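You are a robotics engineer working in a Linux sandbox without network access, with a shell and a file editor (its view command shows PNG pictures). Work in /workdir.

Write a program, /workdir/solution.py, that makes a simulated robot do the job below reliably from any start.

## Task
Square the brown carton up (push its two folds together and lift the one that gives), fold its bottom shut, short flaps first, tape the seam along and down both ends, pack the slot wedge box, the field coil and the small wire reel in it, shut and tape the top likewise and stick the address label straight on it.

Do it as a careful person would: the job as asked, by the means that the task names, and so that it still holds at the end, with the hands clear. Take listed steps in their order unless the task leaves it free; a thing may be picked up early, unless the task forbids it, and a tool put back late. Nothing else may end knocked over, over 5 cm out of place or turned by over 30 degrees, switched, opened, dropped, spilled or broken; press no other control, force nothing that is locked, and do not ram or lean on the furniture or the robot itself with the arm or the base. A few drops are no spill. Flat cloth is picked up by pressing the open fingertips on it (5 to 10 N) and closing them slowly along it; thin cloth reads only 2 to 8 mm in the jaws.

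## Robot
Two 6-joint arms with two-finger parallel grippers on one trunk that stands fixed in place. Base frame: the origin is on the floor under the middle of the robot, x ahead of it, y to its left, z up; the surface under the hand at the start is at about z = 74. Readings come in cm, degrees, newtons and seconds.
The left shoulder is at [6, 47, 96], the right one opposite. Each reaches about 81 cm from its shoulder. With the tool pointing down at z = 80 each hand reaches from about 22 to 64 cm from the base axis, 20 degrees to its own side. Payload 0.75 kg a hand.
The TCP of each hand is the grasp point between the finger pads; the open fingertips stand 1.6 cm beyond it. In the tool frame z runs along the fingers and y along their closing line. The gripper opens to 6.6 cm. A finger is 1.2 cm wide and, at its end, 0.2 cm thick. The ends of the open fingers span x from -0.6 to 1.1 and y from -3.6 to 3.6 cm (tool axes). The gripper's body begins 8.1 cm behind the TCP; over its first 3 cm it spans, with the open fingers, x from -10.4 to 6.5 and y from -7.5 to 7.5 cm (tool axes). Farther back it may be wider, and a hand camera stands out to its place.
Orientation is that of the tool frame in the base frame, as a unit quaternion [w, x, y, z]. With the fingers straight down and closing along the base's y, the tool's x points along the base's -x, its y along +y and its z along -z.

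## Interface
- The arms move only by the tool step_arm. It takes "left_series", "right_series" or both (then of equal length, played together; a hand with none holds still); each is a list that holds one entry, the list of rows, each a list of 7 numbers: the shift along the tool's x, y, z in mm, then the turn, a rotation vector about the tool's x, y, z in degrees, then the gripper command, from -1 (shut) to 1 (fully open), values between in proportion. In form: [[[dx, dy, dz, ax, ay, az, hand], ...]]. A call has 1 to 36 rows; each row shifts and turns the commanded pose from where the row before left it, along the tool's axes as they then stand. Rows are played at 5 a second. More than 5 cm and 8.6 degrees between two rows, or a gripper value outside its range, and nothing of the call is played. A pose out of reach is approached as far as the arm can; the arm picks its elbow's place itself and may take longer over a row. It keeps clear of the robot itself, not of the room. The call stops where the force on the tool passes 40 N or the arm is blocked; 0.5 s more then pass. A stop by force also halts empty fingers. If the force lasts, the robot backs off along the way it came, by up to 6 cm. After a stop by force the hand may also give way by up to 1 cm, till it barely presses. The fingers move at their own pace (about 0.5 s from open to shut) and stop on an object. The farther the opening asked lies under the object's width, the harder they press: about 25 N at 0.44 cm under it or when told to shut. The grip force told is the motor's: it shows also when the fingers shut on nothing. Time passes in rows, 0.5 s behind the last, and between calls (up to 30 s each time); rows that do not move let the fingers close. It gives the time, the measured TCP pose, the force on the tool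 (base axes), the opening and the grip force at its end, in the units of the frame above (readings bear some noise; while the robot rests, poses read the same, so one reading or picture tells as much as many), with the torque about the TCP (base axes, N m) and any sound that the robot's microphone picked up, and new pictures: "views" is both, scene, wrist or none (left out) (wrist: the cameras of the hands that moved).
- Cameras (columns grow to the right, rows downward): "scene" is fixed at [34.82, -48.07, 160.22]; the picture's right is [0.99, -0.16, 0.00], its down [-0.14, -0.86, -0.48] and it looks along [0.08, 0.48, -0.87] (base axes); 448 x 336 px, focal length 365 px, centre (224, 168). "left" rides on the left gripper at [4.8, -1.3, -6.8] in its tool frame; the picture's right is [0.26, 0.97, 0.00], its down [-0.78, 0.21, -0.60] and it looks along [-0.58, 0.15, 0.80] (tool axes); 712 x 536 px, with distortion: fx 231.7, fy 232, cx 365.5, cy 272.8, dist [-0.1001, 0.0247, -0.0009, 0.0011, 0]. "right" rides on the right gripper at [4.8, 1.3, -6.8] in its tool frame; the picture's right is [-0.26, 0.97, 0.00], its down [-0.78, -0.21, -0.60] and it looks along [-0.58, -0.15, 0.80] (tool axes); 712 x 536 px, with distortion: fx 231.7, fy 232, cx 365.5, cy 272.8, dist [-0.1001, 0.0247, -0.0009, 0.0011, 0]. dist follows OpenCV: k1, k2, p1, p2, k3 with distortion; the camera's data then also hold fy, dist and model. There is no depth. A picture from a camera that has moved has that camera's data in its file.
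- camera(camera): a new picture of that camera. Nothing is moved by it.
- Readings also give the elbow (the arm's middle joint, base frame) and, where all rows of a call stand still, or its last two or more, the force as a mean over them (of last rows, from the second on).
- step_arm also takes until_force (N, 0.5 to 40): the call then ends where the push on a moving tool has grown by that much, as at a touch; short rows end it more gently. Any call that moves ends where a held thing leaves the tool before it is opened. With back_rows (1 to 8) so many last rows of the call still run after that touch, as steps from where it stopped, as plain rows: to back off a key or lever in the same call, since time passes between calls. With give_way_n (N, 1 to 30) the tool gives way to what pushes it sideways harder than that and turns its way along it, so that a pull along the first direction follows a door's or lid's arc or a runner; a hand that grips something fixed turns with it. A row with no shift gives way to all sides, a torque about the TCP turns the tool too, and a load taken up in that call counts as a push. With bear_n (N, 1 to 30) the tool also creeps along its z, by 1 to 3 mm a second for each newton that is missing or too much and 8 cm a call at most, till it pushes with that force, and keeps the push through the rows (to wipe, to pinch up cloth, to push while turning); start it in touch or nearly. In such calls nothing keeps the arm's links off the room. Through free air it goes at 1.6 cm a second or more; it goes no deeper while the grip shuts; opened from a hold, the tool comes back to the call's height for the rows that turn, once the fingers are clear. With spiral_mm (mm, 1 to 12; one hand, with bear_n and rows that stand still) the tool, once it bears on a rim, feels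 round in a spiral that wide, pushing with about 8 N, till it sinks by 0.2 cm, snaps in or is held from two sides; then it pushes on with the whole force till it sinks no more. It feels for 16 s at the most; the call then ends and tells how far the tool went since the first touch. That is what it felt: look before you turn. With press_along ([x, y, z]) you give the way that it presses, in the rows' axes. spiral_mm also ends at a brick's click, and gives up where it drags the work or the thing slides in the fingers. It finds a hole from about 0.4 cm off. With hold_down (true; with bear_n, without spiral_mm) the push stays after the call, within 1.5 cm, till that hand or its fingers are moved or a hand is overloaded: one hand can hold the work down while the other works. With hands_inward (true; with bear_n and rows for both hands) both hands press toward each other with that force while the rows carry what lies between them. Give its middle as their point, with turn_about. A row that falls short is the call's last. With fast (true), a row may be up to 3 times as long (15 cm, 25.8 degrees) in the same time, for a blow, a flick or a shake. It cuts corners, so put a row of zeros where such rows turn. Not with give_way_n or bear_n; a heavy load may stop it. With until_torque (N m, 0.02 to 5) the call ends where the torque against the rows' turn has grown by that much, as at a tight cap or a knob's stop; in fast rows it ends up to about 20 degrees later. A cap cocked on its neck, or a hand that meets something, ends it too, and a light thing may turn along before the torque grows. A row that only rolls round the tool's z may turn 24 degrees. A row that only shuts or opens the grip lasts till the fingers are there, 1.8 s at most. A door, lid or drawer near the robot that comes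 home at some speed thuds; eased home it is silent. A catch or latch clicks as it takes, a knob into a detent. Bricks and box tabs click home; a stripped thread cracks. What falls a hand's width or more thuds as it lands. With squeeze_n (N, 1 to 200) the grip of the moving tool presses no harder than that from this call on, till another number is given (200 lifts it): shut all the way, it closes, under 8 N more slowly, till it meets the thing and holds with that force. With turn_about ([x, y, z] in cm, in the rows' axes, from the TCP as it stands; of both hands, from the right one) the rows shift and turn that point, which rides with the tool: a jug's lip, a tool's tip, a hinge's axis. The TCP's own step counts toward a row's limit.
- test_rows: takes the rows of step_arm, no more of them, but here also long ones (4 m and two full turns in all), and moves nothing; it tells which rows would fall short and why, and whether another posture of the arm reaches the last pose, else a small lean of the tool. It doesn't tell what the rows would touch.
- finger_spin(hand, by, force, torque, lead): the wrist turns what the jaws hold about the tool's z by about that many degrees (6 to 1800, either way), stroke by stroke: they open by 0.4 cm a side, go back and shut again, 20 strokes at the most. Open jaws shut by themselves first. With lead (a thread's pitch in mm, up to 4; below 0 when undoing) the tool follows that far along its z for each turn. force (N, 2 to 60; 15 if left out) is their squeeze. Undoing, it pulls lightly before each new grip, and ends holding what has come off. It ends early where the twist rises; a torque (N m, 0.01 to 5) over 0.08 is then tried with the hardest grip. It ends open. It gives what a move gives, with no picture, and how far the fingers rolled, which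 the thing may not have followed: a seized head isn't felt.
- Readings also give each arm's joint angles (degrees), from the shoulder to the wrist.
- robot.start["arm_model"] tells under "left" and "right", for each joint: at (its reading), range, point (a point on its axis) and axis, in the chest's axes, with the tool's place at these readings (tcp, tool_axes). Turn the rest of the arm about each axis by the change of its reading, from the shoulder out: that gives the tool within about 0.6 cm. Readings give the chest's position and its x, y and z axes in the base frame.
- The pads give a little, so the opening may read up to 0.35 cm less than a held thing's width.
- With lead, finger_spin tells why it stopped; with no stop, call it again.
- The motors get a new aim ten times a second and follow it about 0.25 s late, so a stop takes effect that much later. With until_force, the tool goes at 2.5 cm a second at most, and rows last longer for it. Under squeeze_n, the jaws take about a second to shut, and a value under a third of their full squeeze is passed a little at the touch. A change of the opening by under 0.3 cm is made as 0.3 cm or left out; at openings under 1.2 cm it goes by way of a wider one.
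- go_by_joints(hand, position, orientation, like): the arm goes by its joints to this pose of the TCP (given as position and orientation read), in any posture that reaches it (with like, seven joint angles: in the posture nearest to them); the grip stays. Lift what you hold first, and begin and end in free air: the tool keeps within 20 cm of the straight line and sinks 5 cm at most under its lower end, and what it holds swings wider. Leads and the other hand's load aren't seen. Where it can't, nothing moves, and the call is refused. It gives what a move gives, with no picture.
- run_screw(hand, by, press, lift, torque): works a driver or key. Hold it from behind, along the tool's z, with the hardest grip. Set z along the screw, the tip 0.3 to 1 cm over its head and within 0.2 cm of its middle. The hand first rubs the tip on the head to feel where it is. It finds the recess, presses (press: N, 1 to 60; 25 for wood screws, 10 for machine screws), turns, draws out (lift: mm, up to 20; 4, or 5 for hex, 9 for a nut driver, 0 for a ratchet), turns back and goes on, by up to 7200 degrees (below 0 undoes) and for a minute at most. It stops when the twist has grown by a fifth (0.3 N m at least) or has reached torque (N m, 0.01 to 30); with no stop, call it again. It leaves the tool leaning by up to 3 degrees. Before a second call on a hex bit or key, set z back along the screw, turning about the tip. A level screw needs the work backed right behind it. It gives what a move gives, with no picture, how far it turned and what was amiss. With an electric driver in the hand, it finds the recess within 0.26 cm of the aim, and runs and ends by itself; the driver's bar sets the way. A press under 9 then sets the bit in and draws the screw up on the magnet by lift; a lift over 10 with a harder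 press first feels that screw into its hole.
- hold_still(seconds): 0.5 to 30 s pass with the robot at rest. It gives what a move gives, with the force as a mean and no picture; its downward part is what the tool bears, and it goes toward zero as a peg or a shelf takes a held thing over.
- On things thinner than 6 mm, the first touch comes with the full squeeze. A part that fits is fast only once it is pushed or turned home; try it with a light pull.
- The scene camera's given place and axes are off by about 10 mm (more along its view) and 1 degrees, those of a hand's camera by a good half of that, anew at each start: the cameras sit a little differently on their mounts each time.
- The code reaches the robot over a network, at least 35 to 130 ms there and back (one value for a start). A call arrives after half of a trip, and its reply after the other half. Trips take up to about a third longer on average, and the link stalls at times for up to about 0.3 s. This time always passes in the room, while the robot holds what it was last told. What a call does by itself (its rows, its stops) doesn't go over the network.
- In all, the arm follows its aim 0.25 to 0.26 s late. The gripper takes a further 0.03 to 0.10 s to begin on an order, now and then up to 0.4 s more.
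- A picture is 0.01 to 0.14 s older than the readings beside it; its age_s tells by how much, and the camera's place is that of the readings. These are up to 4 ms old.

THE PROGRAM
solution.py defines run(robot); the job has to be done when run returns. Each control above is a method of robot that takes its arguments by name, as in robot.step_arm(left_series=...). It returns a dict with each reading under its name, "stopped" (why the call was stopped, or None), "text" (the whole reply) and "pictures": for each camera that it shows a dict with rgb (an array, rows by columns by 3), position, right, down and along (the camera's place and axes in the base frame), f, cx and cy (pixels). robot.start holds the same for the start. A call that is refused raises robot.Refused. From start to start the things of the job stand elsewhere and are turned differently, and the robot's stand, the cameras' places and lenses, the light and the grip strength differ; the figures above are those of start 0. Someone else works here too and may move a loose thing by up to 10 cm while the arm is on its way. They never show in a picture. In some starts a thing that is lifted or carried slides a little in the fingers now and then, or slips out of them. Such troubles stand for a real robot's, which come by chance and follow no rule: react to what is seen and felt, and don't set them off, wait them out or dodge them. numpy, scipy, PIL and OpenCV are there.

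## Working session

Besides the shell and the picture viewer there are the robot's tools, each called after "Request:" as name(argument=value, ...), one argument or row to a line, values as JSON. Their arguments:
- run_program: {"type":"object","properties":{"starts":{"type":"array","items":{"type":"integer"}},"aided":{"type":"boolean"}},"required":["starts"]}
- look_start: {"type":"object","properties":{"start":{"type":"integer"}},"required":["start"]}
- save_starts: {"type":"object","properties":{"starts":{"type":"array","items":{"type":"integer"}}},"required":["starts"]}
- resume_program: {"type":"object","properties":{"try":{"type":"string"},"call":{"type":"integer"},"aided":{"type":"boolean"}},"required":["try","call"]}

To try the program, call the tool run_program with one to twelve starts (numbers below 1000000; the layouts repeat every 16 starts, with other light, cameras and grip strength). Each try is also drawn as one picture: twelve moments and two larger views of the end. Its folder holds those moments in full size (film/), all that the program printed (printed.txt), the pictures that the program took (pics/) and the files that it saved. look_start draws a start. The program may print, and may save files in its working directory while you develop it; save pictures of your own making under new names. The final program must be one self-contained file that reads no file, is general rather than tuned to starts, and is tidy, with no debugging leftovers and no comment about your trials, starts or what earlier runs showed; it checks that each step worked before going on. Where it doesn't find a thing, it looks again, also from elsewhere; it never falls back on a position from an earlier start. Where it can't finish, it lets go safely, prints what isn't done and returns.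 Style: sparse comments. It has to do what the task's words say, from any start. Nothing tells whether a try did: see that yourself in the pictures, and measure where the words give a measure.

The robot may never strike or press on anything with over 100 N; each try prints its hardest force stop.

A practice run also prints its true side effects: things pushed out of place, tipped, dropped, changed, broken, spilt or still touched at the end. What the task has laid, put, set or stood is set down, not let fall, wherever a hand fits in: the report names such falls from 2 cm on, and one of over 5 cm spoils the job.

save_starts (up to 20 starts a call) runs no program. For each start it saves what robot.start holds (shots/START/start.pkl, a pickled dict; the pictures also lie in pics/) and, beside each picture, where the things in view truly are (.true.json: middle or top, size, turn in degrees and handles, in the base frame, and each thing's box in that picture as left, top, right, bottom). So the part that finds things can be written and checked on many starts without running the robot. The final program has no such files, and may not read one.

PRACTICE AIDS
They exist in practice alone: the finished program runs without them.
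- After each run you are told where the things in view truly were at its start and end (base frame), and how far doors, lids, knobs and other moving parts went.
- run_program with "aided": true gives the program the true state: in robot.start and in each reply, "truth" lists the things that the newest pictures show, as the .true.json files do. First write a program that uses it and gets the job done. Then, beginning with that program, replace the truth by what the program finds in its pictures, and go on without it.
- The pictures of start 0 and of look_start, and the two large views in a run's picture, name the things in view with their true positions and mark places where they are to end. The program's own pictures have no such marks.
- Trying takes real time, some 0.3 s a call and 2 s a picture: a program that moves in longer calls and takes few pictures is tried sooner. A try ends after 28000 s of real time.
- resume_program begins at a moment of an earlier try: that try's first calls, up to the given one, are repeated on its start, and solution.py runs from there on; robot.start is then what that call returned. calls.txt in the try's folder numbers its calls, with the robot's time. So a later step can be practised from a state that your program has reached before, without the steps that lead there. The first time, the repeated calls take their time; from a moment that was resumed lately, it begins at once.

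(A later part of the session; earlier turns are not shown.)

```bash
cd /workdir; wc -l core.py vis.py job.py; cat core.py
```

```text
  422 core.py
  401 vis.py
  799 job.py
 1622 total
import re
import numpy as np
import cv2
from scipy.linalg import block_diag
from scipy.spatial.transform import Rotation

HANDS = ("left", "right")
X, Y, Z = np.eye(3)
DOWN = np.diag([-1.0, 1.0, -1.0])


class Failed(Exception):
    pass


# ---------------------------------------------------------------- geometry

def vec(*a):
    return np.array(a, float)


def cos(degrees):
    return np.cos(np.radians(degrees))


def sin(degrees):
    return np.sin(np.radians(degrees))


def unit(v):
    v = np.asarray(v, float)
    return v / np.linalg.norm(v)


def rot(axis, degrees):
    return Rotation.from_rotvec(unit(axis) * degrees, degrees=True).as_matrix()


def rotvec(R):
    return Rotation.from_matrix(R).as_rotvec(degrees=True)


def from_rotvec(v):
    return Rotation.from_rotvec(v, degrees=True).as_matrix()


def heading(v):
    return np.degrees(np.arctan2(v[1], v[0]))


def wrap(a, period=360.0):
    return (a + period / 2) % period - period / 2


def tool(z, y):
    """Tool axes with the fingers along z, closing as nearly as possible along y."""
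    z = unit(z)
    y = unit(y - z * np.dot(y, z))
    return np.column_stack([np.cross(y, z), y, z])


class Pose:
    """A place and axes; for a hand also the force it is to push with there."""

    def __init__(self, p=(0, 0, 0), R=np.eye(3), push=(0, 0, 0)):
        self.p, self.R, self.push = np.array(p, float), np.array(R, float), np.array(push, float)

    def pushing(self, force):
        return Pose(self.p, self.R, force)

    def __matmul__(self, o):
        if isinstance(o, Pose):
            return Pose(self.p + self.R @ o.p, self.R @ o.R)
        return self.p + np.asarray(o, float) @ self.R.T

    def __add__(self, shift):
        return Pose(self.p + shift, self.R, self.push)

    def __sub__(self, shift):
        return Pose(self.p - shift, self.R, self.push)

    def inv(self):
        return Pose(-self.R.T @ self.p, self.R.T)

    def back(self, cm):
        return self + self.R[:, 2] * -cm

    def turned(self, axis, degrees, about=None):
        about = self.p if about is None else about
        Q = rot(axis, degrees)
        return Pose(about + Q @ (self.p - about), Q @ self.R, self.push)

    def toward(self, o, t):
        return Pose(self.p + t * (o.p - self.p), self.R @ from_rotvec(t * rotvec(self.R.T @ o.R)),
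                    self.push + t * (o.push - self.push))

    def gap(self, o):
        return np.linalg.norm(o.p - self.p), np.linalg.norm(rotvec(self.R.T @ o.R))


def slipped(pose, slip, pivot):
    Q = from_rotvec(slip[3:])
    return Pose(pivot + slip[:3] + Q @ (pose.p - pivot), Q @ pose.R, pose.push)


# ---------------------------------------------------------------- arms

UPPER, UPPER_BEND, FORE, HAND_LEN = 30.59, 11.2, 30.0, 20.0
LIMITS = np.array([[-175, 175], [-104, 70], [2, 178], [-175, 175], [-105, 126], [-175, 175]], float)


def side(hand):
    return 1 if hand == "left" else -1


def shoulder(hand):
    return vec(6, 47 * side(hand), 96)


def joints_for(hand, pose, near=None):
    """Joint angles that reach the pose: those next to `near`, else with the wrist bent the usual way."""
    s = -side(hand)
    w = pose.p - HAND_LEN * pose.R[:, 2] - shoulder(hand)
    d = np.linalg.norm(w)
    if d > UPPER + FORE - 0.05:
        return None
    az = heading(w)
    slope = np.degrees(np.arctan2(np.hypot(w[0], w[1]), w[2]))
    a = np.degrees(np.arccos(np.clip((UPPER ** 2 + d * d - FORE ** 2) / (2 * UPPER * d), -1, 1)))
    b = np.degrees(np.arccos(np.clip((FORE ** 2 + d * d - UPPER ** 2) / (2 * FORE * d), -1, 1)))
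    q2 = slope - a - UPPER_BEND
    M = (rot(Z, az) @ rot(Y, slope + b)).T @ pose.R
    bend = np.degrees(np.arccos(np.clip(M[2, 2], -1, 1)))
    r1, r2 = heading(M[:, 2]), np.degrees(np.arctan2(M[2, 1], -M[2, 0]))
    both = [vec(s * az, q2, slope + b - q2, wrap(s * r1 + k), m * bend, wrap(s * r2 + k))
            for k, m in ((0, 1), (180, -1))]
    if near is None:
        return both[0]
    for q in both:
        q[[3, 5]] = near[[3, 5]] + wrap(q[[3, 5]] - near[[3, 5]])
    return min(both, key=lambda q: np.abs(q - near)[3:].sum())


def arm_frames(hand, q):
    """Tool pose, and each joint's axis and a point on it."""
    s = -side(hand)
    R1 = rot(Z, s * q[0])
    elbow = shoulder(hand) + UPPER * (R1 @ rot(Y, q[1] + UPPER_BEND))[:, 2]
    R3 = R1 @ rot(Y, q[1] + q[2])
    wrist = elbow + FORE * R3[:, 2]
    R5 = R3 @ rot(Z, s * q[3]) @ rot(Y, q[4])
    axes = np.array([s * Z, R1[:, 1], R1[:, 1], s * R3[:, 2], R5[:, 1], s * R5[:, 2]])
    points = np.array([shoulder(hand), shoulder(hand), elbow, wrist, wrist, wrist])
    return Pose(wrist + HAND_LEN * R5[:, 2], R5 @ rot(Z, s * q[5])), axes, points


def joint_room(q):
    return -99.0 if q is None else float(np.minimum(q - LIMITS[:, 0], LIMITS[:, 1] - q).min())


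def within_reach(hand, pose, point):
    """The pose, leaned toward the shoulder about that point of the tool where the arm is too short for it."""
    pivot = pose @ point
    axis = np.cross(pose.back(HAND_LEN).p - pivot, shoulder(hand) - pivot)
    for degrees in np.arange(0, 30, 0.5):
        leaned = pose.turned(axis, degrees, pivot)
        if np.linalg.norm(leaned.back(HAND_LEN).p - shoulder(hand)) < 59.8 and joints_for(hand, leaned)[1] < 68.5:
            return leaned
    return pose


def swing(hand, q0, goal):
    """Poses from the joints q0 to the goal: the TCP goes straight while the wrist joints turn evenly."""
    q1 = joints_for(hand, goal)
    if joint_room(q1) < 0:
        raise Failed(f"the {hand} hand cannot reach {np.round(goal.p)}")
    p0, way = arm_frames(hand, q0)[0].p, []
    for t in np.linspace(0, 1, 13)[1:-1]:
        q = q0 + t * (q1 - q0)
        for _ in range(6):
            pose, axes, points = arm_frames(hand, q)
            J = np.radians(np.cross(axes[:3], pose.p - points[:3]).T)
            q[:3] += np.linalg.solve(J.T @ J + 0.003 * np.eye(3), J.T @ (p0 + t * (goal.p - p0) - pose.p))
            q[2] = max(q[2], 22)
        way.append(arm_frames(hand, q)[0])
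    return way + [goal]


def grip_for(width):
    return float(np.clip(width / 3.3 - 1, -1, 1))


TIP = vec(0.3, 0, 1.6)
STICTION = vec(0.17, 0.62, 0.45, 0.17, 0.15, 0.13)
SAG = vec(0, 0.020, 0.023, 0.04, 0.035, 0.03)
GIVE = vec(0.787, 0.2, 0.2, 0.743, 0.35, 1.5) / 100


def command_for(hand, q, drift, push=(0, 0, 0), load=None):
    """The pose to ask for so that the soft joints, moving the ways in `drift`, come to rest at q."""
    pose, axes, points = arm_frames(hand, q)
    lever = np.einsum("ij,ij->i", axes, np.cross(pose @ vec(-1.5, 0, -11) - points, -Z))
    torque = np.einsum("ij,ij->i", axes, np.cross(pose @ (TIP if load is None else load[2]) - points, push))
    if load is not None:
        torque += np.einsum("ij,ij->i", axes, np.cross(pose @ load[1] - points, load[0] * Z))
    return arm_frames(hand, q + STICTION * drift - SAG * lever + GIVE * torque)[0]


def turning(axes, arms):
    """What turns about the axes do to a point at the end of the arms."""
    return np.vstack([np.radians(np.cross(axes, arms)).T, axes.T])


class Errors:
    """What the readings hide: the scene camera's place and, per arm, its joints' zeros, its seat and its camera."""
    AT = {"left": 6, "right": 24}

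    def __init__(self):
        arm = [0.7, 0.7, 0.7, 4, 2, 4] + [0.5, 0.5, 0.4, 0.6, 0.6, 0.8] + [0.5] * 6
        self.mean, self.spread = np.zeros(42), np.diag(vec(0.7, 0.7, 1, 0.7, 0.7, 0.7, *arm, *arm) ** 2)

    def on_tool(self, hand, q):
        pose, axes, points = arm_frames(hand, q)
        effect = np.zeros((6, 42))
        effect[:, self.AT[hand]:][:, :12] = np.hstack([turning(axes, pose.p - points), np.eye(6, 3),
                                                       turning(np.eye(3), pose.p - shoulder(hand))])
        return effect

    def on_camera(self, hand, pose, eye):
        effect = np.zeros((6, 42))
        effect[:, self.AT[hand] + 12:][:, :6] = np.hstack([np.eye(6, 3) @ pose.R, turning(pose.R.T, pose.p - eye)])
        return effect


class Rig:
    """Turns true poses into rows, making up for the readings' errors and the joints' sag and friction."""

    def __init__(self, robot):
        self.robot, self.last, self.errors = robot, robot.start, Errors()
        self.grip, self.heard = {h: 1.0 for h in HANDS}, []
        self.drift = {h: np.zeros(6) for h in HANDS}
        self.load = {h: None for h in HANDS}
        self.wanted = {h: self.read(h) for h in HANDS}
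        self.asked = {h: command_for(h, self.joints(h), 0) for h in HANDS}

    def read(self, hand):
        w, x, y, z = self.last[hand + "_orientation"]
        return Pose(self.last[hand + "_position"], Rotation.from_quat([x, y, z, w]).as_matrix())

    def joints(self, hand):
        return np.delete(np.array(self.last[hand + "_joint angles"], float), 2)

    def width(self, hand):
        return self.last[hand + "_gripper_width"]

    def truly(self, hand, pose):
        return slipped(pose, self.errors.on_tool(hand, self.joints(hand)) @ self.errors.mean, pose.p)

    def at(self, hand):
        return self.truly(hand, self.read(hand))

    def aim(self, hand):
        return self.truly(hand, self.wanted[hand])

    def touching(self, hand):
        """Where the hand has come to rest on something; further moves and pushes count from there."""
        self.wanted[hand] = self.read(hand).pushing(self.wanted[hand].push)
        return self.at(hand)

    def reachable(self, hand, pose):
        return within_reach(hand, pose, 0 * Z if self.load[hand] is None else self.load[hand][2])

    def as_read(self, hand, pose, near=None):
        """The reading at which the hand is truly at the pose, and its joints."""
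        q = joints_for(hand, self.reachable(hand, pose), near)
        for _ in range(2):
            if q is None:
                raise Failed(f"the {hand} hand cannot reach {np.round(pose.p)}")
            read = self.reachable(hand, slipped(pose, -self.errors.on_tool(hand, q) @ self.errors.mean, pose.p))
            q = joints_for(hand, read, q)
        return read, q

    def call(self, name, **kw):
        self.last = getattr(self.robot, name)(**kw)
        self.heard += re.findall("rip|snap", "".join(re.findall("heard:.*", self.last["text"])))
        return self.last

    def move(self, **kw):
        """Play waypoints (left=..., right=...): each a Pose, a grip value or (Pose, grip)."""
        ways = {}
        for h in [h for h in HANDS if h in kw]:
            items, ways[h] = kw.pop(h), []
            pose, grip, q = self.wanted[h], self.grip[h], self.joints(h)
            for item in items if isinstance(items, list) else [items]:
                for part in item if isinstance(item, tuple) else (item,):
                    if isinstance(part, Pose):
                        pose, q = self.as_read(h, part, q)
                    else:
                        grip = part
                ways[h].append((pose, grip))
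        return self.follow(ways, **kw)

    def follow(self, ways, speed=12.0, spin=32.0, rest=0, **kw):
        now = {h: (self.wanted[h], self.grip[h]) for h in ways}
        steps = {h: [] for h in ways}
        for i in range(max(map(len, ways.values()))):
            goal, n = {h: w[min(i, len(w) - 1)] for h, w in ways.items()}, 1
            for h in ways:
                cm, deg = now[h][0].gap(goal[h][0])
                newtons = np.linalg.norm(goal[h][0].push - now[h][0].push)
                n = max(n, int(np.ceil(max(cm * 5 / speed, deg * 5 / spin, newtons / 5) - 1e-6)))
            for h in ways:
                steps[h] += [(now[h][0].toward(goal[h][0], (k + 1) / n), goal[h][1]) for k in range(n)]
            now = goal
        rows = {h: self.compensate(h, steps[h] + [now[h]] * rest) for h in ways}
        total = len(next(iter(rows.values())))
        size = int(np.ceil(total / np.ceil(total / 36)))
        return all(self.play({h: r[i:i + size] for h, r in rows.items()}, **kw) for i in range(0, total, size))

    def wanted_joints(self, hand):
        q = joints_for(hand, self.wanted[hand], self.joints(hand))
        return self.joints(hand) if q is None else q

    def compensate(self, hand, steps):
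        q, drift, asked, out = self.wanted_joints(hand), self.drift[hand], self.asked[hand], []
        for pose, grip in steps:
            pose = self.reachable(hand, pose)
            new = joints_for(hand, pose, q)
            if joint_room(new) < 0:
                raise Failed(f"the {hand} hand cannot reach {np.round(pose.p)}")
            drift = np.clip(drift + (new - q) / 0.12, -1, 1)
            q, want = new, command_for(hand, new, drift, pose.push, self.load[hand])
            cm, deg = asked.gap(want)
            asked = asked.toward(want, 1 / max(1, cm / 4.95, deg / 8.5))
            out.append((asked, grip, pose, drift))
        return out

    def play(self, rows, **kw):
        for h, chunk in rows.items():
            poses = [self.asked[h]] + [row[0] for row in chunk]
            shifts = [a.inv() @ b for a, b in zip(poses, poses[1:])]
            kw[h + "_series"] = [[[float(v) for v in (*(10 * d.p), *rotvec(d.R), row[1])]
                                  for d, row in zip(shifts, chunk)]]
        reply = self.call("step_arm", views="none", **kw)
        cut = bool(reply["stopped"]) or "commanded pose" in reply["text"] or "out of reach" in reply["text"]
        for h, chunk in rows.items():
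            self.asked[h], self.grip[h], self.wanted[h], self.drift[h] = chunk[-1]
        if cut:
            self.learn(*rows, gain=1)
        return not cut

    def learn(self, *hands, gain=0.8):
        """In free air: take what is left of the error into the idea of the commanded pose."""
        for h in hands:
            q = joints_for(h, self.read(h), self.joints(h))
            q = self.joints(h) if q is None else q
            self.asked[h] = self.asked[h].toward(command_for(h, q, self.drift[h], load=self.load[h]), gain)
            self.wanted[h] = self.read(h)

    def settle(self, hands, tol):
        goals = {h: self.wanted[h] for h in hands}
        self.learn(*hands)
        for _ in range(3 if tol else 0):
            off = {h: [(g, self.grip[h])] for h, g in goals.items()
                   if self.read(h).gap(g)[0] > tol or self.read(h).gap(g)[1] > 5 * tol}
            if not off:
                break
            self.follow(off)
            self.learn(*off)

    def go(self, tol=None, **kw):
        """A move through free air; with tol, repeated until the readings are that near the goal."""
        done = self.move(**kw)
        self.settle([h for h in HANDS if h in kw], tol)
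        return done

    def travel(self, grip=None, tol=None, speed=20, **goals):
        """A free move that may turn the hands far."""
        ways = {h: [(pose, self.grip[h] if grip is None else grip)
                    for pose in swing(h, self.wanted_joints(h), self.as_read(h, goal)[0])] for h, goal in goals.items()}
        done = self.follow(ways, speed=speed, spin=38)
        self.settle(list(goals), tol)
        return done


# ---------------------------------------------------------------- cameras

class View:
    """One picture with its lens and place."""

    def __init__(self, pic):
        self.rgb = np.asarray(pic["rgb"])
        U, _, V = np.linalg.svd(np.column_stack([pic["right"], pic["down"], pic["along"]]))
        self.pose = Pose(pic["position"], U @ V)
        self.K = np.array([[pic["f"], 0, pic["cx"]], [0, pic.get("fy", pic["f"]), pic["cy"]], [0, 0, 1.0]])
        self.dist = np.array(pic.get("dist", np.zeros(5)), float)

    def project(self, points):
        c = self.pose.inv() @ points
        depth = np.maximum(c[..., 2], 1e-3)
        x, y = c[..., 0] / depth, c[..., 1] / depth
        k1, k2, p1, p2, k3 = self.dist
        r = np.minimum(x * x + y * y, 9.0)
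        s = 1 + r * (k1 + r * (k2 + r * k3))
        xd = x * s + 2 * p1 * x * y + p2 * (r + 2 * x * x)
        yd = y * s + p1 * (r + 2 * y * y) + 2 * p2 * x * y
        return np.stack([self.K[0, 2] + self.K[0, 0] * xd, self.K[1, 2] + self.K[1, 1] * yd], -1)

    def rays(self, pixels):
        pixels = np.asarray(pixels, float)
        xy = cv2.undistortPointsIter(pixels.reshape(-1, 1, 2), self.K, self.dist, None, None,
                                     (cv2.TERM_CRITERIA_COUNT, 25, 0)).reshape(-1, 2)
        d = np.column_stack([xy, np.ones(len(xy))]) @ self.pose.R.T
        return (d / np.linalg.norm(d, axis=1, keepdims=True)).reshape(pixels.shape[:-1] + (3,))

    def on_level(self, pixels, z):
        d = self.rays(pixels)
        return self.pose.p + d * ((z - self.pose.p[2]) / d[..., 2:])

    def sample(self, points, image=None):
        uv = np.clip(self.project(points), -1e4, 1e4).astype(np.float32)
        return cv2.remap(self.rgb if image is None else image, uv[..., 0], uv[..., 1], cv2.INTER_LINEAR)
```

```bash
cd /workdir; sed -n 1,420p job.py
```

```text
from vis import *

EYE = {h: Pose((4.8, -1.3 * side(h), -6.8)) for h in HANDS}
WORK = vec(35.5, -5.5, 147)
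ROLLER = vec(14.15, -5.05, 0)
# name, model, height, width, grip's place along it, and the fingertips' place in the carton, clear of the short flaps' swing
GOODS = (("the slot wedge box", wedge_box, 3.0, 4.1, -0.8, (2.5, 3.2, 2.0)),
         ("the field coil", coil, 3.2, 4.2, 0.5, (-2.8, 3.0, 2.3)),
         ("the small wire reel", reel, 3.8, 4.9, 0.0, (-1.4, -3.3, 3.3)))
BOX_DOUBT = (3, 3, 10, 5, 15, 15, 15, 15)
LABEL_PLACE = Pose((-1, 3.2, 0), rot(Z, 180))


def tip_at(point, R):
    return Pose(point - R @ TIP, R)


def pointing(z, camera):
    """Tool axes with the fingers along z and the camera on that side."""
    return tool(z, np.cross(unit(z), camera))


def leaning(R, toward, degrees):
    return rot(np.cross(Z, toward), degrees) @ R


def downward(closing, lean_x=0, lean_y=0):
    return rot(X, -lean_y) @ rot(Y, lean_x) @ tool(-Z, closing)


def seeing(hand, eye, target, up=Z):
    """The tool pose that puts the camera at eye, with the target in the clear part of its picture."""
    R = pointing(np.subtract(target, eye), up) @ rot(Y, 8)
    return Pose(eye - R @ EYE[hand].p, R)


def each(make):
    return {h: make(h) for h in HANDS}


def series(steps):
    return each(lambda h: [step[h] for step in steps])


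def raised(poses, cm):
    return {h: pose + cm * Z for h, pose in poses.items()}


def offset(v):
    return Pose(v[:3], from_rotvec(v[3:6]))


def attempts(trouble, count=3):
    yield from range(count)
    raise Failed(trouble)


GRIP = Pose((-6, -1.67, 0), pointing(rot(Y, -36) @ -Z, X))


class Job(Eyes):
    def __init__(self, robot):
        super().__init__(robot)
        self.lower, self.places = 0, dict.fromkeys(HANDS)

    def need(self, found, what):
        if found is None:
            raise Failed(what + " was not found")
        return found

    def rise(self, height, *hands):
        low = {h: self.aim(h).pushing(0 * Z) for h in hands or HANDS if self.aim(h).p[2] < height - 0.5}
        if low:
            self.go(speed=16, **{h: pose + (height - pose.p[2]) * Z for h, pose in low.items()})

    def park(self, *hands):
        self.travel(**{h: Pose((32, 30 * side(h), 103), rot(Z, -25 * side(h)) @ DOWN) for h in hands})

    def land(self, **poses):
        """Go on down from these poses until each hand stands on something; gives the hands' heights."""
        hands = list(poses)
        self.move(speed=3, **poses)
        for _ in range(7):
            before = {h: self.at(h).p[2] for h in poses}
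            poses = {h: pose - 0.3 * Z for h, pose in poses.items()}
            self.move(speed=3, **poses)
            poses = {h: pose for h, pose in poses.items() if before[h] - self.at(h).p[2] > 0.12}
            if not poses:
                break
        return {h: self.touching(h).p[2] for h in hands}

    def overlook(self, target, hands, turn=0):
        """Bring the hands' cameras to where they look down on the target from their own sides."""
        self.rise(min(target[2] + 20, 101), *hands)
        ways = {h: rot(Z, side(h) * turn) @ unit((shoulder(h) - target) * (1, 1, 0)) for h in hands}
        self.travel(**{h: seeing(h, target + 18 * way + 23 * Z, target, way) for h, way in ways.items()})

    def look(self, what, hands, height, model, guesses, doubt, radius=10, turns=range(-18, 19, 6), cell=1.0, lead=0):
        """Find a thing from where the hands are, else from elsewhere."""
        for turn in (0, -35, None):
            self.seen = self.shots("scene", *hands)
            found = self.find(self.seen, model, guesses, doubt, radius, turns, cell, lead)
            if found is not None or turn is None:
                return self.need(found, what)
            self.overlook(vec(*np.atleast_2d(guesses)[0, :2], height), hands, turn)
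            radius, turns = 14, range(-90, 90, 8)

    def approach(self, hover, look, grip):
        """Go to the poses that hover gives and look from there, until the thing is where it was thought to be."""
        for _ in attempts("a thing did not stay in its place", 4):
            before = hover()
            self.travel(grip=grip, **before)
            look()
            now = hover()
            if np.all(np.array([now[h].gap(before[h]) for h in now]) < (3, 14)):
                break
        if any(self.at(h).gap(self.reachable(h, now[h]))[0] > 4 for h in now):
            self.travel(**now)

    def moved(self, hand, model, values):
        """Whether a last look from close by shows the thing elsewhere."""
        fit = self.match(self.shots("scene", hand), model, values, (3, 3, 10, 0)[:len(values)], 11, range(-18, 19, 6), 0.6)
        return fit.grade > 0.6 and fit.count > 15 and np.linalg.norm((fit.values - values)[:2]) > 1.2

    def put_back(self, hand):
        """Set the held thing down where it belongs; one that droops in the fingers turns level as it lands."""
        pose = self.places[hand]
        self.travel(speed=14, **{hand: pose + 18 * Z})
        self.go(tol=0.3, **{hand: pose + 9 * Z})
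        if self.width(hand) > 1:
            self.move(speed=5, **{hand: pose})
        self.release(hand, 2.7)
        self.rise(pose.p[2] + 11, hand)

    def release(self, hand, gap):
        self.move(rest=2, **{hand: grip_for(max(self.width(hand), 2.2) + gap)})
        self.places[hand] = self.load[hand] = None

    def let_go(self):
        for hand in HANDS:
            if self.places[hand] is not None:
                self.rise(103)
                self.put_back(hand)
        self.move(rest=2, **each(lambda h: grip_for(self.width(h) + 2)))
        self.rise(103)

    # ------------------------------------------------------------ the first look

    def survey(self):
        for camera in ("scene",) + HANDS:
            shot = self.shot(camera, self.robot.start["pictures"][camera])
            if camera in HANDS:
                self.learn_mount(camera, shot)
        self.flat, seen, turns = vec(43, 0, 90), [], range(-42, 43, 6)
        for eye, target, up in ((vec(30, 30, 110), vec(42, 12, 74), -X), (vec(38, 14, 108), vec(45, 14, 74), vec(-1, 0.6, 0))):
            mirror = lambda h, p: p * (1, side(h), 1)
            self.travel(**each(lambda h: seeing(h, mirror(h, eye), mirror(h, target), mirror(h, up))))
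            seen += self.shots("scene", *HANDS)
            for hand, shot in zip(HANDS, seen[-2:]):
                self.learn_mount(hand, shot)
            self.flat = self.need(self.find(seen[-3:], flat_carton, self.flat, (3, 3, 10), 13, turns, 1.0), "the carton")

        def locate(what, hand, model, guess, turns=turns):
            how = model, guess, (3, 3, 10, 0)[:len(guess)], 13, turns, 0.7
            found = self.find(seen[1 + HANDS.index(hand)::3], *how)
            return self.look(what, [hand], TABLE + 3, *how) if found is None else found

        self.board = locate("the board", "left", board, (46, 32, 0))
        self.feeder = locate("the label feeder", "right", feeder, (35, -32, 0))
        self.gun = self.gun_home = locate("the tape gun", "right", lying_gun, (56, -39, 90))
        self.goods = {name: locate(name, "left", lambda v: model(v, TABLE + 0.6), np.r_[self.board - (0, 0, 90), 0], (-10, 0, 10))
                      for name, model, *_ in GOODS}

    # ------------------------------------------------------------ squaring up

    def see_flat(self):
        self.flat = self.need(self.find(self.shots("scene", *HANDS), flat_carton, self.flat, (3, 3, 10), 11, range(-24, 25, 4), 1.0),
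                              "the carton")

    def make_room(self):
        left = (placed(self.board) @ plate(-9.5, 9.5, -9, 9, 0))[:, 1].min() - 18
        right = (placed(self.feeder) @ plate(-2.6, 9.2, -6, 6, 0))[:, 1].max() + 18
        goal = vec(42.5, left - np.clip(0.4 * (left - right) - 1.2, 1.7, 4), 90)

        def press(v, height, force=0):
            return each(lambda h: tip_at(placed(v, TABLE) @ vec(12.5 * side(h), 2, 1.0 - 0.15 * side(h) + height),
                                         leaning(tool(-Z, placed(v).R[:, 0]), side(h) * Y, 5)).pushing(-force * Z))

        for attempt in range(4):
            self.travel(grip=-1, **press(self.flat, 13))
            self.see_flat()
            if attempt == 3 or np.all(np.abs(self.flat - goal) < (1.5, 0.45, 3)):
                break
            self.go(**press(self.flat, 2.5))
            self.move(speed=6, **series([press(self.flat, 0), press(self.flat, 0, 7)]))
            self.move(speed=6, spin=15, **series([press(self.flat + t * (goal - self.flat), 0, 7) for t in (0.33, 0.66, 1)]))
            self.go(**series([press(goal, 0), press(goal, 4)]))
            self.flat = goal

    def finger(self, x, z, lean, push=(0, 0), offset=0.0):
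        """A hand closing along the carton, its tip x along and z above the middle of the wall it lies on."""
        frame = placed(self.lying, TABLE)
        R = leaning(tool(-Z, frame.R[:, 0]), frame.R[:, 0], lean)
        return (tip_at(frame @ vec(x, 1.5, z), R) + offset * R[:, 1]).pushing(frame.R @ vec(push[0], 0, push[1]))

    def push_folds(self, raise_left, raise_right):
        """Push the folds together at the height of their hinges, lift the right one and take it far past square."""
        self.lying = vec(*(placed(self.flat) @ vec(7.5, 0, 0))[:2], self.flat[2], -88)
        u = placed(self.lying).R[:, 0]

        def lifter(angle, force=0):
            push = force * max(cos(angle), -0.1), -force * sin(angle)
            return self.finger(-10.5 - 15 * cos(angle), 15 * sin(angle) - 0.5, -9 - 0.18 * (angle - 2), push, 3.3)

        home = dict(left=self.finger(10.7, 0.1, 33), right=lifter(2))
        apart = lambda gap, left, right: dict(left=home["left"] + gap * u + left * Z, right=home["right"] - gap * u + right * Z)
        self.go(**each(lambda h: [(apart(0.7, 10, 10)[h], -side(h)), apart(0.7, 1.5, 1.5)[h]]))
        table = self.land(**apart(0.7, 0.2, 0.3))
        heights = table["left"] - home["left"].p[2] + raise_left, table["right"] - home["right"].p[2] + raise_right
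        self.move(speed=2, **apart(0.7, *heights))
        self.move(speed=3, **each(lambda h: apart(0, *heights)[h].pushing(-side(h) * 6 * u)), rest=1)
        stop, shift = self.touching("left"), self.touching("right").p - home["right"].p
        self.note("touched %.2f %.2f table %.2f %.2f" % (*[self.at(h).p[2] - table[h] for h in HANDS], *[table[h] - home[h].p[2] for h in HANDS]))

        def both(angle, force):
            return dict(left=stop.pushing(-force * cos(angle) * u), right=lifter(angle, force) + shift)

        self.move(speed=3, **series([both(2, 10), both(8, 10)]), rest=1)
        self.note("10N")
        self.move(speed=3, **series([both(8, 14), both(8, 17), both(8, 21), both(13, 21)]))
        self.note("lifted")
        self.move(speed=6, **series([both(25, 12), both(42, 9)]))
        self.note("42")
        if sum(side(h) * (self.at(h).p - self.aim(h).p) @ u for h in HANDS) > 1.5:
            self.move(speed=7, **series([both(33, 3), both(24, 0)]))
            self.go(left=[stop.pushing(0 * Z) + 0.5 * u + Z, stop.back(6).pushing(0 * Z)],
                    right=[lifter(a) + shift - 2 * u + z * Z for a, z in ((14, 0), (4, 0.5), (4, 9))])
            return

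        def guard(angle, height, lean):
            """The left hand climbs the rising wall, so that it can stay until the wall is upright."""
            return self.finger(11.15 - height * cos(angle) / sin(angle), 0.1 + height, lean) + (stop.p - home["left"].p)

        self.move(speed=7, **series([both(55, 9), both(66, 9)]))
        self.move(speed=6, left=[guard(75, 1.0, 35), guard(85, 2.4, 42), guard(95, 3.2, 47)],
                  right=[lifter(a, 10) + shift for a in (75, 85, 95)])
        self.note("95")
        self.go(left=[guard(95, 3.2, 47).back(7) + u, self.finger(23, 21, 25)])
        self.note("alone")
        self.move(speed=6, right=[lifter(a, f) + shift for a, f in ((104, 10), (114, 9), (125, 8), (137, 8))], rest=15)
        self.note("135")
        self.go(speed=7, right=[lifter(a) + shift + (135 - a) / 40 * Z for a in (126, 114, 102, 90)] + [lifter(85) + 9 * Z])

    def see_lying(self, skews=None, overlook=True):
        if overlook:
            self.rise(98)
            self.travel(grip=0.4, **each(lambda h: seeing(h, vec(25, self.lying[1] + side(h) * 12 - 3, 104), vec(*self.lying[:2], 80), -X)))
        guesses = [np.r_[self.lying[:3], skew] for skew in skews or self.lying[3:]]
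        self.lying = self.look("the carton", HANDS, TABLE + 8, lambda v: lying_carton(v, self.lower), guesses, (3, 3, 10, 12))

    def square_up(self):
        for raises in ((0.17, 0.83), (0.1, 0.7), (0.25, 0.95), (0.17, 0.8)):
            self.push_folds(*raises)
            self.see_lying((-88, -70, -50, -35, -20, -5, 10))
            if self.lying[3] > -30:
                return
            self.flat = vec(*(placed(self.lying) @ vec(-7.5, 0, 0))[:2], self.lying[2])
            self.make_room()
        raise Failed("the carton did not open")

    # ------------------------------------------------------------ moving the open carton

    @property
    def top(self):
        """The frame in the plane of the upper seam, x along it."""
        return placed(self.box, TABLE + 2 * HIGH + 0.15 + (0.15 if self.lower else FLAP + 0.05))

    def see_box(self, *flaps, hands=HANDS):
        """Find the standing carton; flaps are the states, other than the known one, that its flaps may be in."""
        guesses = [self.box] + [np.r_[self.box[:4], angles] for angles in flaps]
        doubt = np.where((self.box > 55) & np.isin(range(8), (4, 6)), 0, BOX_DOUBT)
        self.box = self.look("the carton", hands, self.top.p[2], lambda v: standing_carton(v, self.lower), guesses, doubt, lead=10)

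    def pinched(self):
        return min(map(self.width, HANDS)) > 0.1

    def stands(self):
        shots, turns = self.shots("scene", *HANDS), range(-24, 25, 8)
        up = self.match(shots, lambda v: standing_carton(v, self.lower), self.box, BOX_DOUBT, 12, turns, 1.0)
        down = self.match(shots, lambda v: lying_carton(v, self.lower), self.lying, (3, 3, 10, 12), 12, turns, 1.0)
        return up.grade > down.grade

    def stand_up(self):
        """Take the lying carton by the short flaps at its near end and stand it on the other end."""
        def pinch(frame, skew=0, back=0):
            R = pointing(rot(Y, 33) @ X, -Z)
            return each(lambda h: frame @ Pose((-10.9, side(h) * LONG + 2 * sin(skew), 2), R).back(back))

        def lying():
            skew = self.lying[3]
            return Pose(placed(self.lying, TABLE + 0.35) @ (7.5 * vec(sin(skew), 0, cos(skew))), rot(Z, self.lying[2] - 90))

        def carried(t, lift=1.5):
            frame = lying().toward(goal, t)
            frame.p[2] = TABLE + lift + 7.85 * cos(90 * t) + (HIGH + (0.2 if self.lower else FLAP + 0.05)) * sin(90 * t)
            return pinch(frame)

        goal = Pose((33.5, -1, 0), rot(Y, 90))
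        for _ in attempts("the carton could not be stood up"):
            self.travel(grip=0.4, **raised(pinch(lying(), 0, 4.5), 8))
            self.approach(lambda: pinch(lying(), self.lying[3], 4.5), lambda: self.see_lying(overlook=False), 0.4)
            self.go(tol=0.3, **pinch(lying(), self.lying[3], 4.5))
            self.move(speed=6, **pinch(lying(), self.lying[3]))
            self.move(left=-1, right=-1, rest=3)
            held = self.pinched()
            if held:
                held = self.move(speed=8, spin=25, **series([carried(t / 5) for t in range(6)] + [carried(1, 0)]))
            held = held and self.pinched()
            self.note("upright")
            self.move(left=0.4, right=0.4, rest=2)
            self.go(**each(lambda h: self.aim(h).turned(Y, -20 * held) + 6 * Z))
            self.box = vec(*goal.p[:2], 90, -self.lying[3], 0, 0, 0, 0)
            if held:
                return
            self.rise(103)
            self.overlook(vec(40, 0, TABLE + 8), HANDS)
            if self.stands():
                return
            self.see_lying()

    def on_long_flaps(self, height, out=0.0, top=None):
        def hand(h):
            across = WIDE + out - 5.9 * np.tan(np.radians(self.box[6 + side(h)]))
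            return (top or self.top) @ Pose((side(h) * 4, -side(h) * across, height), downward(-Y, side(h) * 15))
        return each(hand)

    def set_in_place(self):
        """Carry it by its long flaps to where the tape gun reaches both ends."""
        for _ in attempts("the carton could not be set in place", 5):
            if np.all(np.abs(self.box[:3] - WORK) < (1.5, 1.8, 5)):
                return
            self.approach(lambda: self.on_long_flaps(12.5), self.see_box, 0.2)
            start, goal = self.top, placed(WORK, self.top.p[2])
            self.go(speed=7, **series([self.on_long_flaps(10), self.on_long_flaps(5.9)]))
            self.move(left=-1, right=-1, rest=3)
            if self.pinched():
                way = [self.on_long_flaps(6.9, top=start.toward(goal, t / 3)) for t in range(4)]
                self.move(speed=8, spin=20, **series(way + [self.on_long_flaps(5.9, top=goal)]))
                now = self.at("left") @ way[0]["left"].inv() @ start
                self.box[:3] = *now.p[:2], heading(now.R[:, 0]) % 360
            self.move(left=0.2, right=0.2, rest=2)
            self.rise(self.top.p[2] + 11)
            self.see_box()

    def spread(self):
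        """Bend the long flaps outward, to make room for the hand."""
        def inside(angle, height=0.0, force=0):
            def hand(h):
                tip = vec(0, -side(h) * (5.1 + FLAP * sin(angle)), FLAP * cos(angle) - 1.5 + height)
                push = force * vec(0, -side(h) * cos(angle), -sin(angle))
                return (self.top @ tip_at(tip, downward(X, 0, -side(h) * 28))).pushing(self.top.R @ push)
            return each(hand)

        for _ in attempts("the long flaps did not stay open"):
            self.travel(grip=1, **inside(-3, 7))
            self.go(tol=0.4, **inside(-3, 3))
            self.move(speed=6, **series([inside(-3), inside(8), inside(20, 0, 1), inside(32, 0, 2), inside(46, 0, 2)]))
            self.note("spread")
            self.go(**series([inside(25, 1), inside(12, 7)]))
            self.box[[5, 7]] = -15
            self.see_box()
            if max(self.box[5], self.box[7]) < -10:
                return

    def turn_over(self):
        """Clamped by its end walls, above its middle, the carton swings round and is laid on its side."""
        def clamp(frame, out, force=0):
            def hand(h):
                inward, slope = -side(h) * Y, 53 + 3 * side(h)
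                R = pointing(inward * cos(slope) - Z * sin(slope), Z) @ rot(Z, side(h) * 90)
                return (frame @ Pose(-(10.8 + out) * inward - 1.6 * R[:, 2], R)).pushing(frame.R @ inward * force)
            return each(hand)

        def start():
            return Pose(self.top @ vec(0, 3.2, -4.2), rot(Z, self.box[2] - 90) @ rot(Y, -45))

        self.approach(lambda: raised(clamp(start(), 5), 7), self.see_box, -1)
        self.go(tol=0.3, **clamp(start(), 3))
        self.move(speed=3, **clamp(start(), 0.9, 8), rest=1)

        def carried(t, lift=2.2):
            middle = start().p + t * (vec(46, 1, 0) - start().p)
            middle[2] = TABLE + lift + 10.6 * sin(90 * t) + 13 * cos(90 * t)
            return Pose(middle, rot(Z, (self.box[2] - 90) * (1 - t ** 1.5)) @ rot(Y, 90 * t - 45))

        self.move(speed=8, spin=20, **series([clamp(carried(t / 8), 0.9 - 0.09 * t, 8 + 0.4 * t) for t in range(9)]))
        self.note("hanging")
        self.move(speed=5, **series([clamp(carried(1, -0.3), 0.2, 11), clamp(carried(1, 0), 2.5)]))
        self.go(**raised(clamp(carried(1, 0), 5), 9))
        self.lying, self.lower = vec(45, 1, 90, 0), 90
        self.see_lying()

    # ------------------------------------------------------------ folding

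    def fold_short_flaps(self):
        """Each open hand pushes a flap in with one finger, then pinches it against the wall to crease it."""
        def hands(along, height, width=6.6, lean=0, force=0):
            def hand(h):
                pose = self.top @ tip_at(vec(side(h) * (along + width / 2), 0, height), downward(X, 0, -side(h) * lean))
                return pose.pushing(self.top.R @ vec(-side(h) * force, 0, -force))
            return each(hand)

        def pushed(angle):
            return hands(10.15 - 4.9 * sin(angle) + 0.9 * cos(angle), 4.9 * cos(angle) + 0.3 * sin(angle) - 0.4,
                         lean=8 * max(0, 1 - angle / 60), force=1.5 * min(1, angle / 20))

        self.approach(lambda: hands(13, 9.5, lean=14), self.see_box, 1)
        self.go(tol=0.3, **hands(13, 4.5, lean=8))
        self.move(speed=7, **series([pushed(a) for a in (8, 20, 33, 45, 58, 70, 83, 95)] + [hands(5.3, -3.6)]))
        self.note("in")
```

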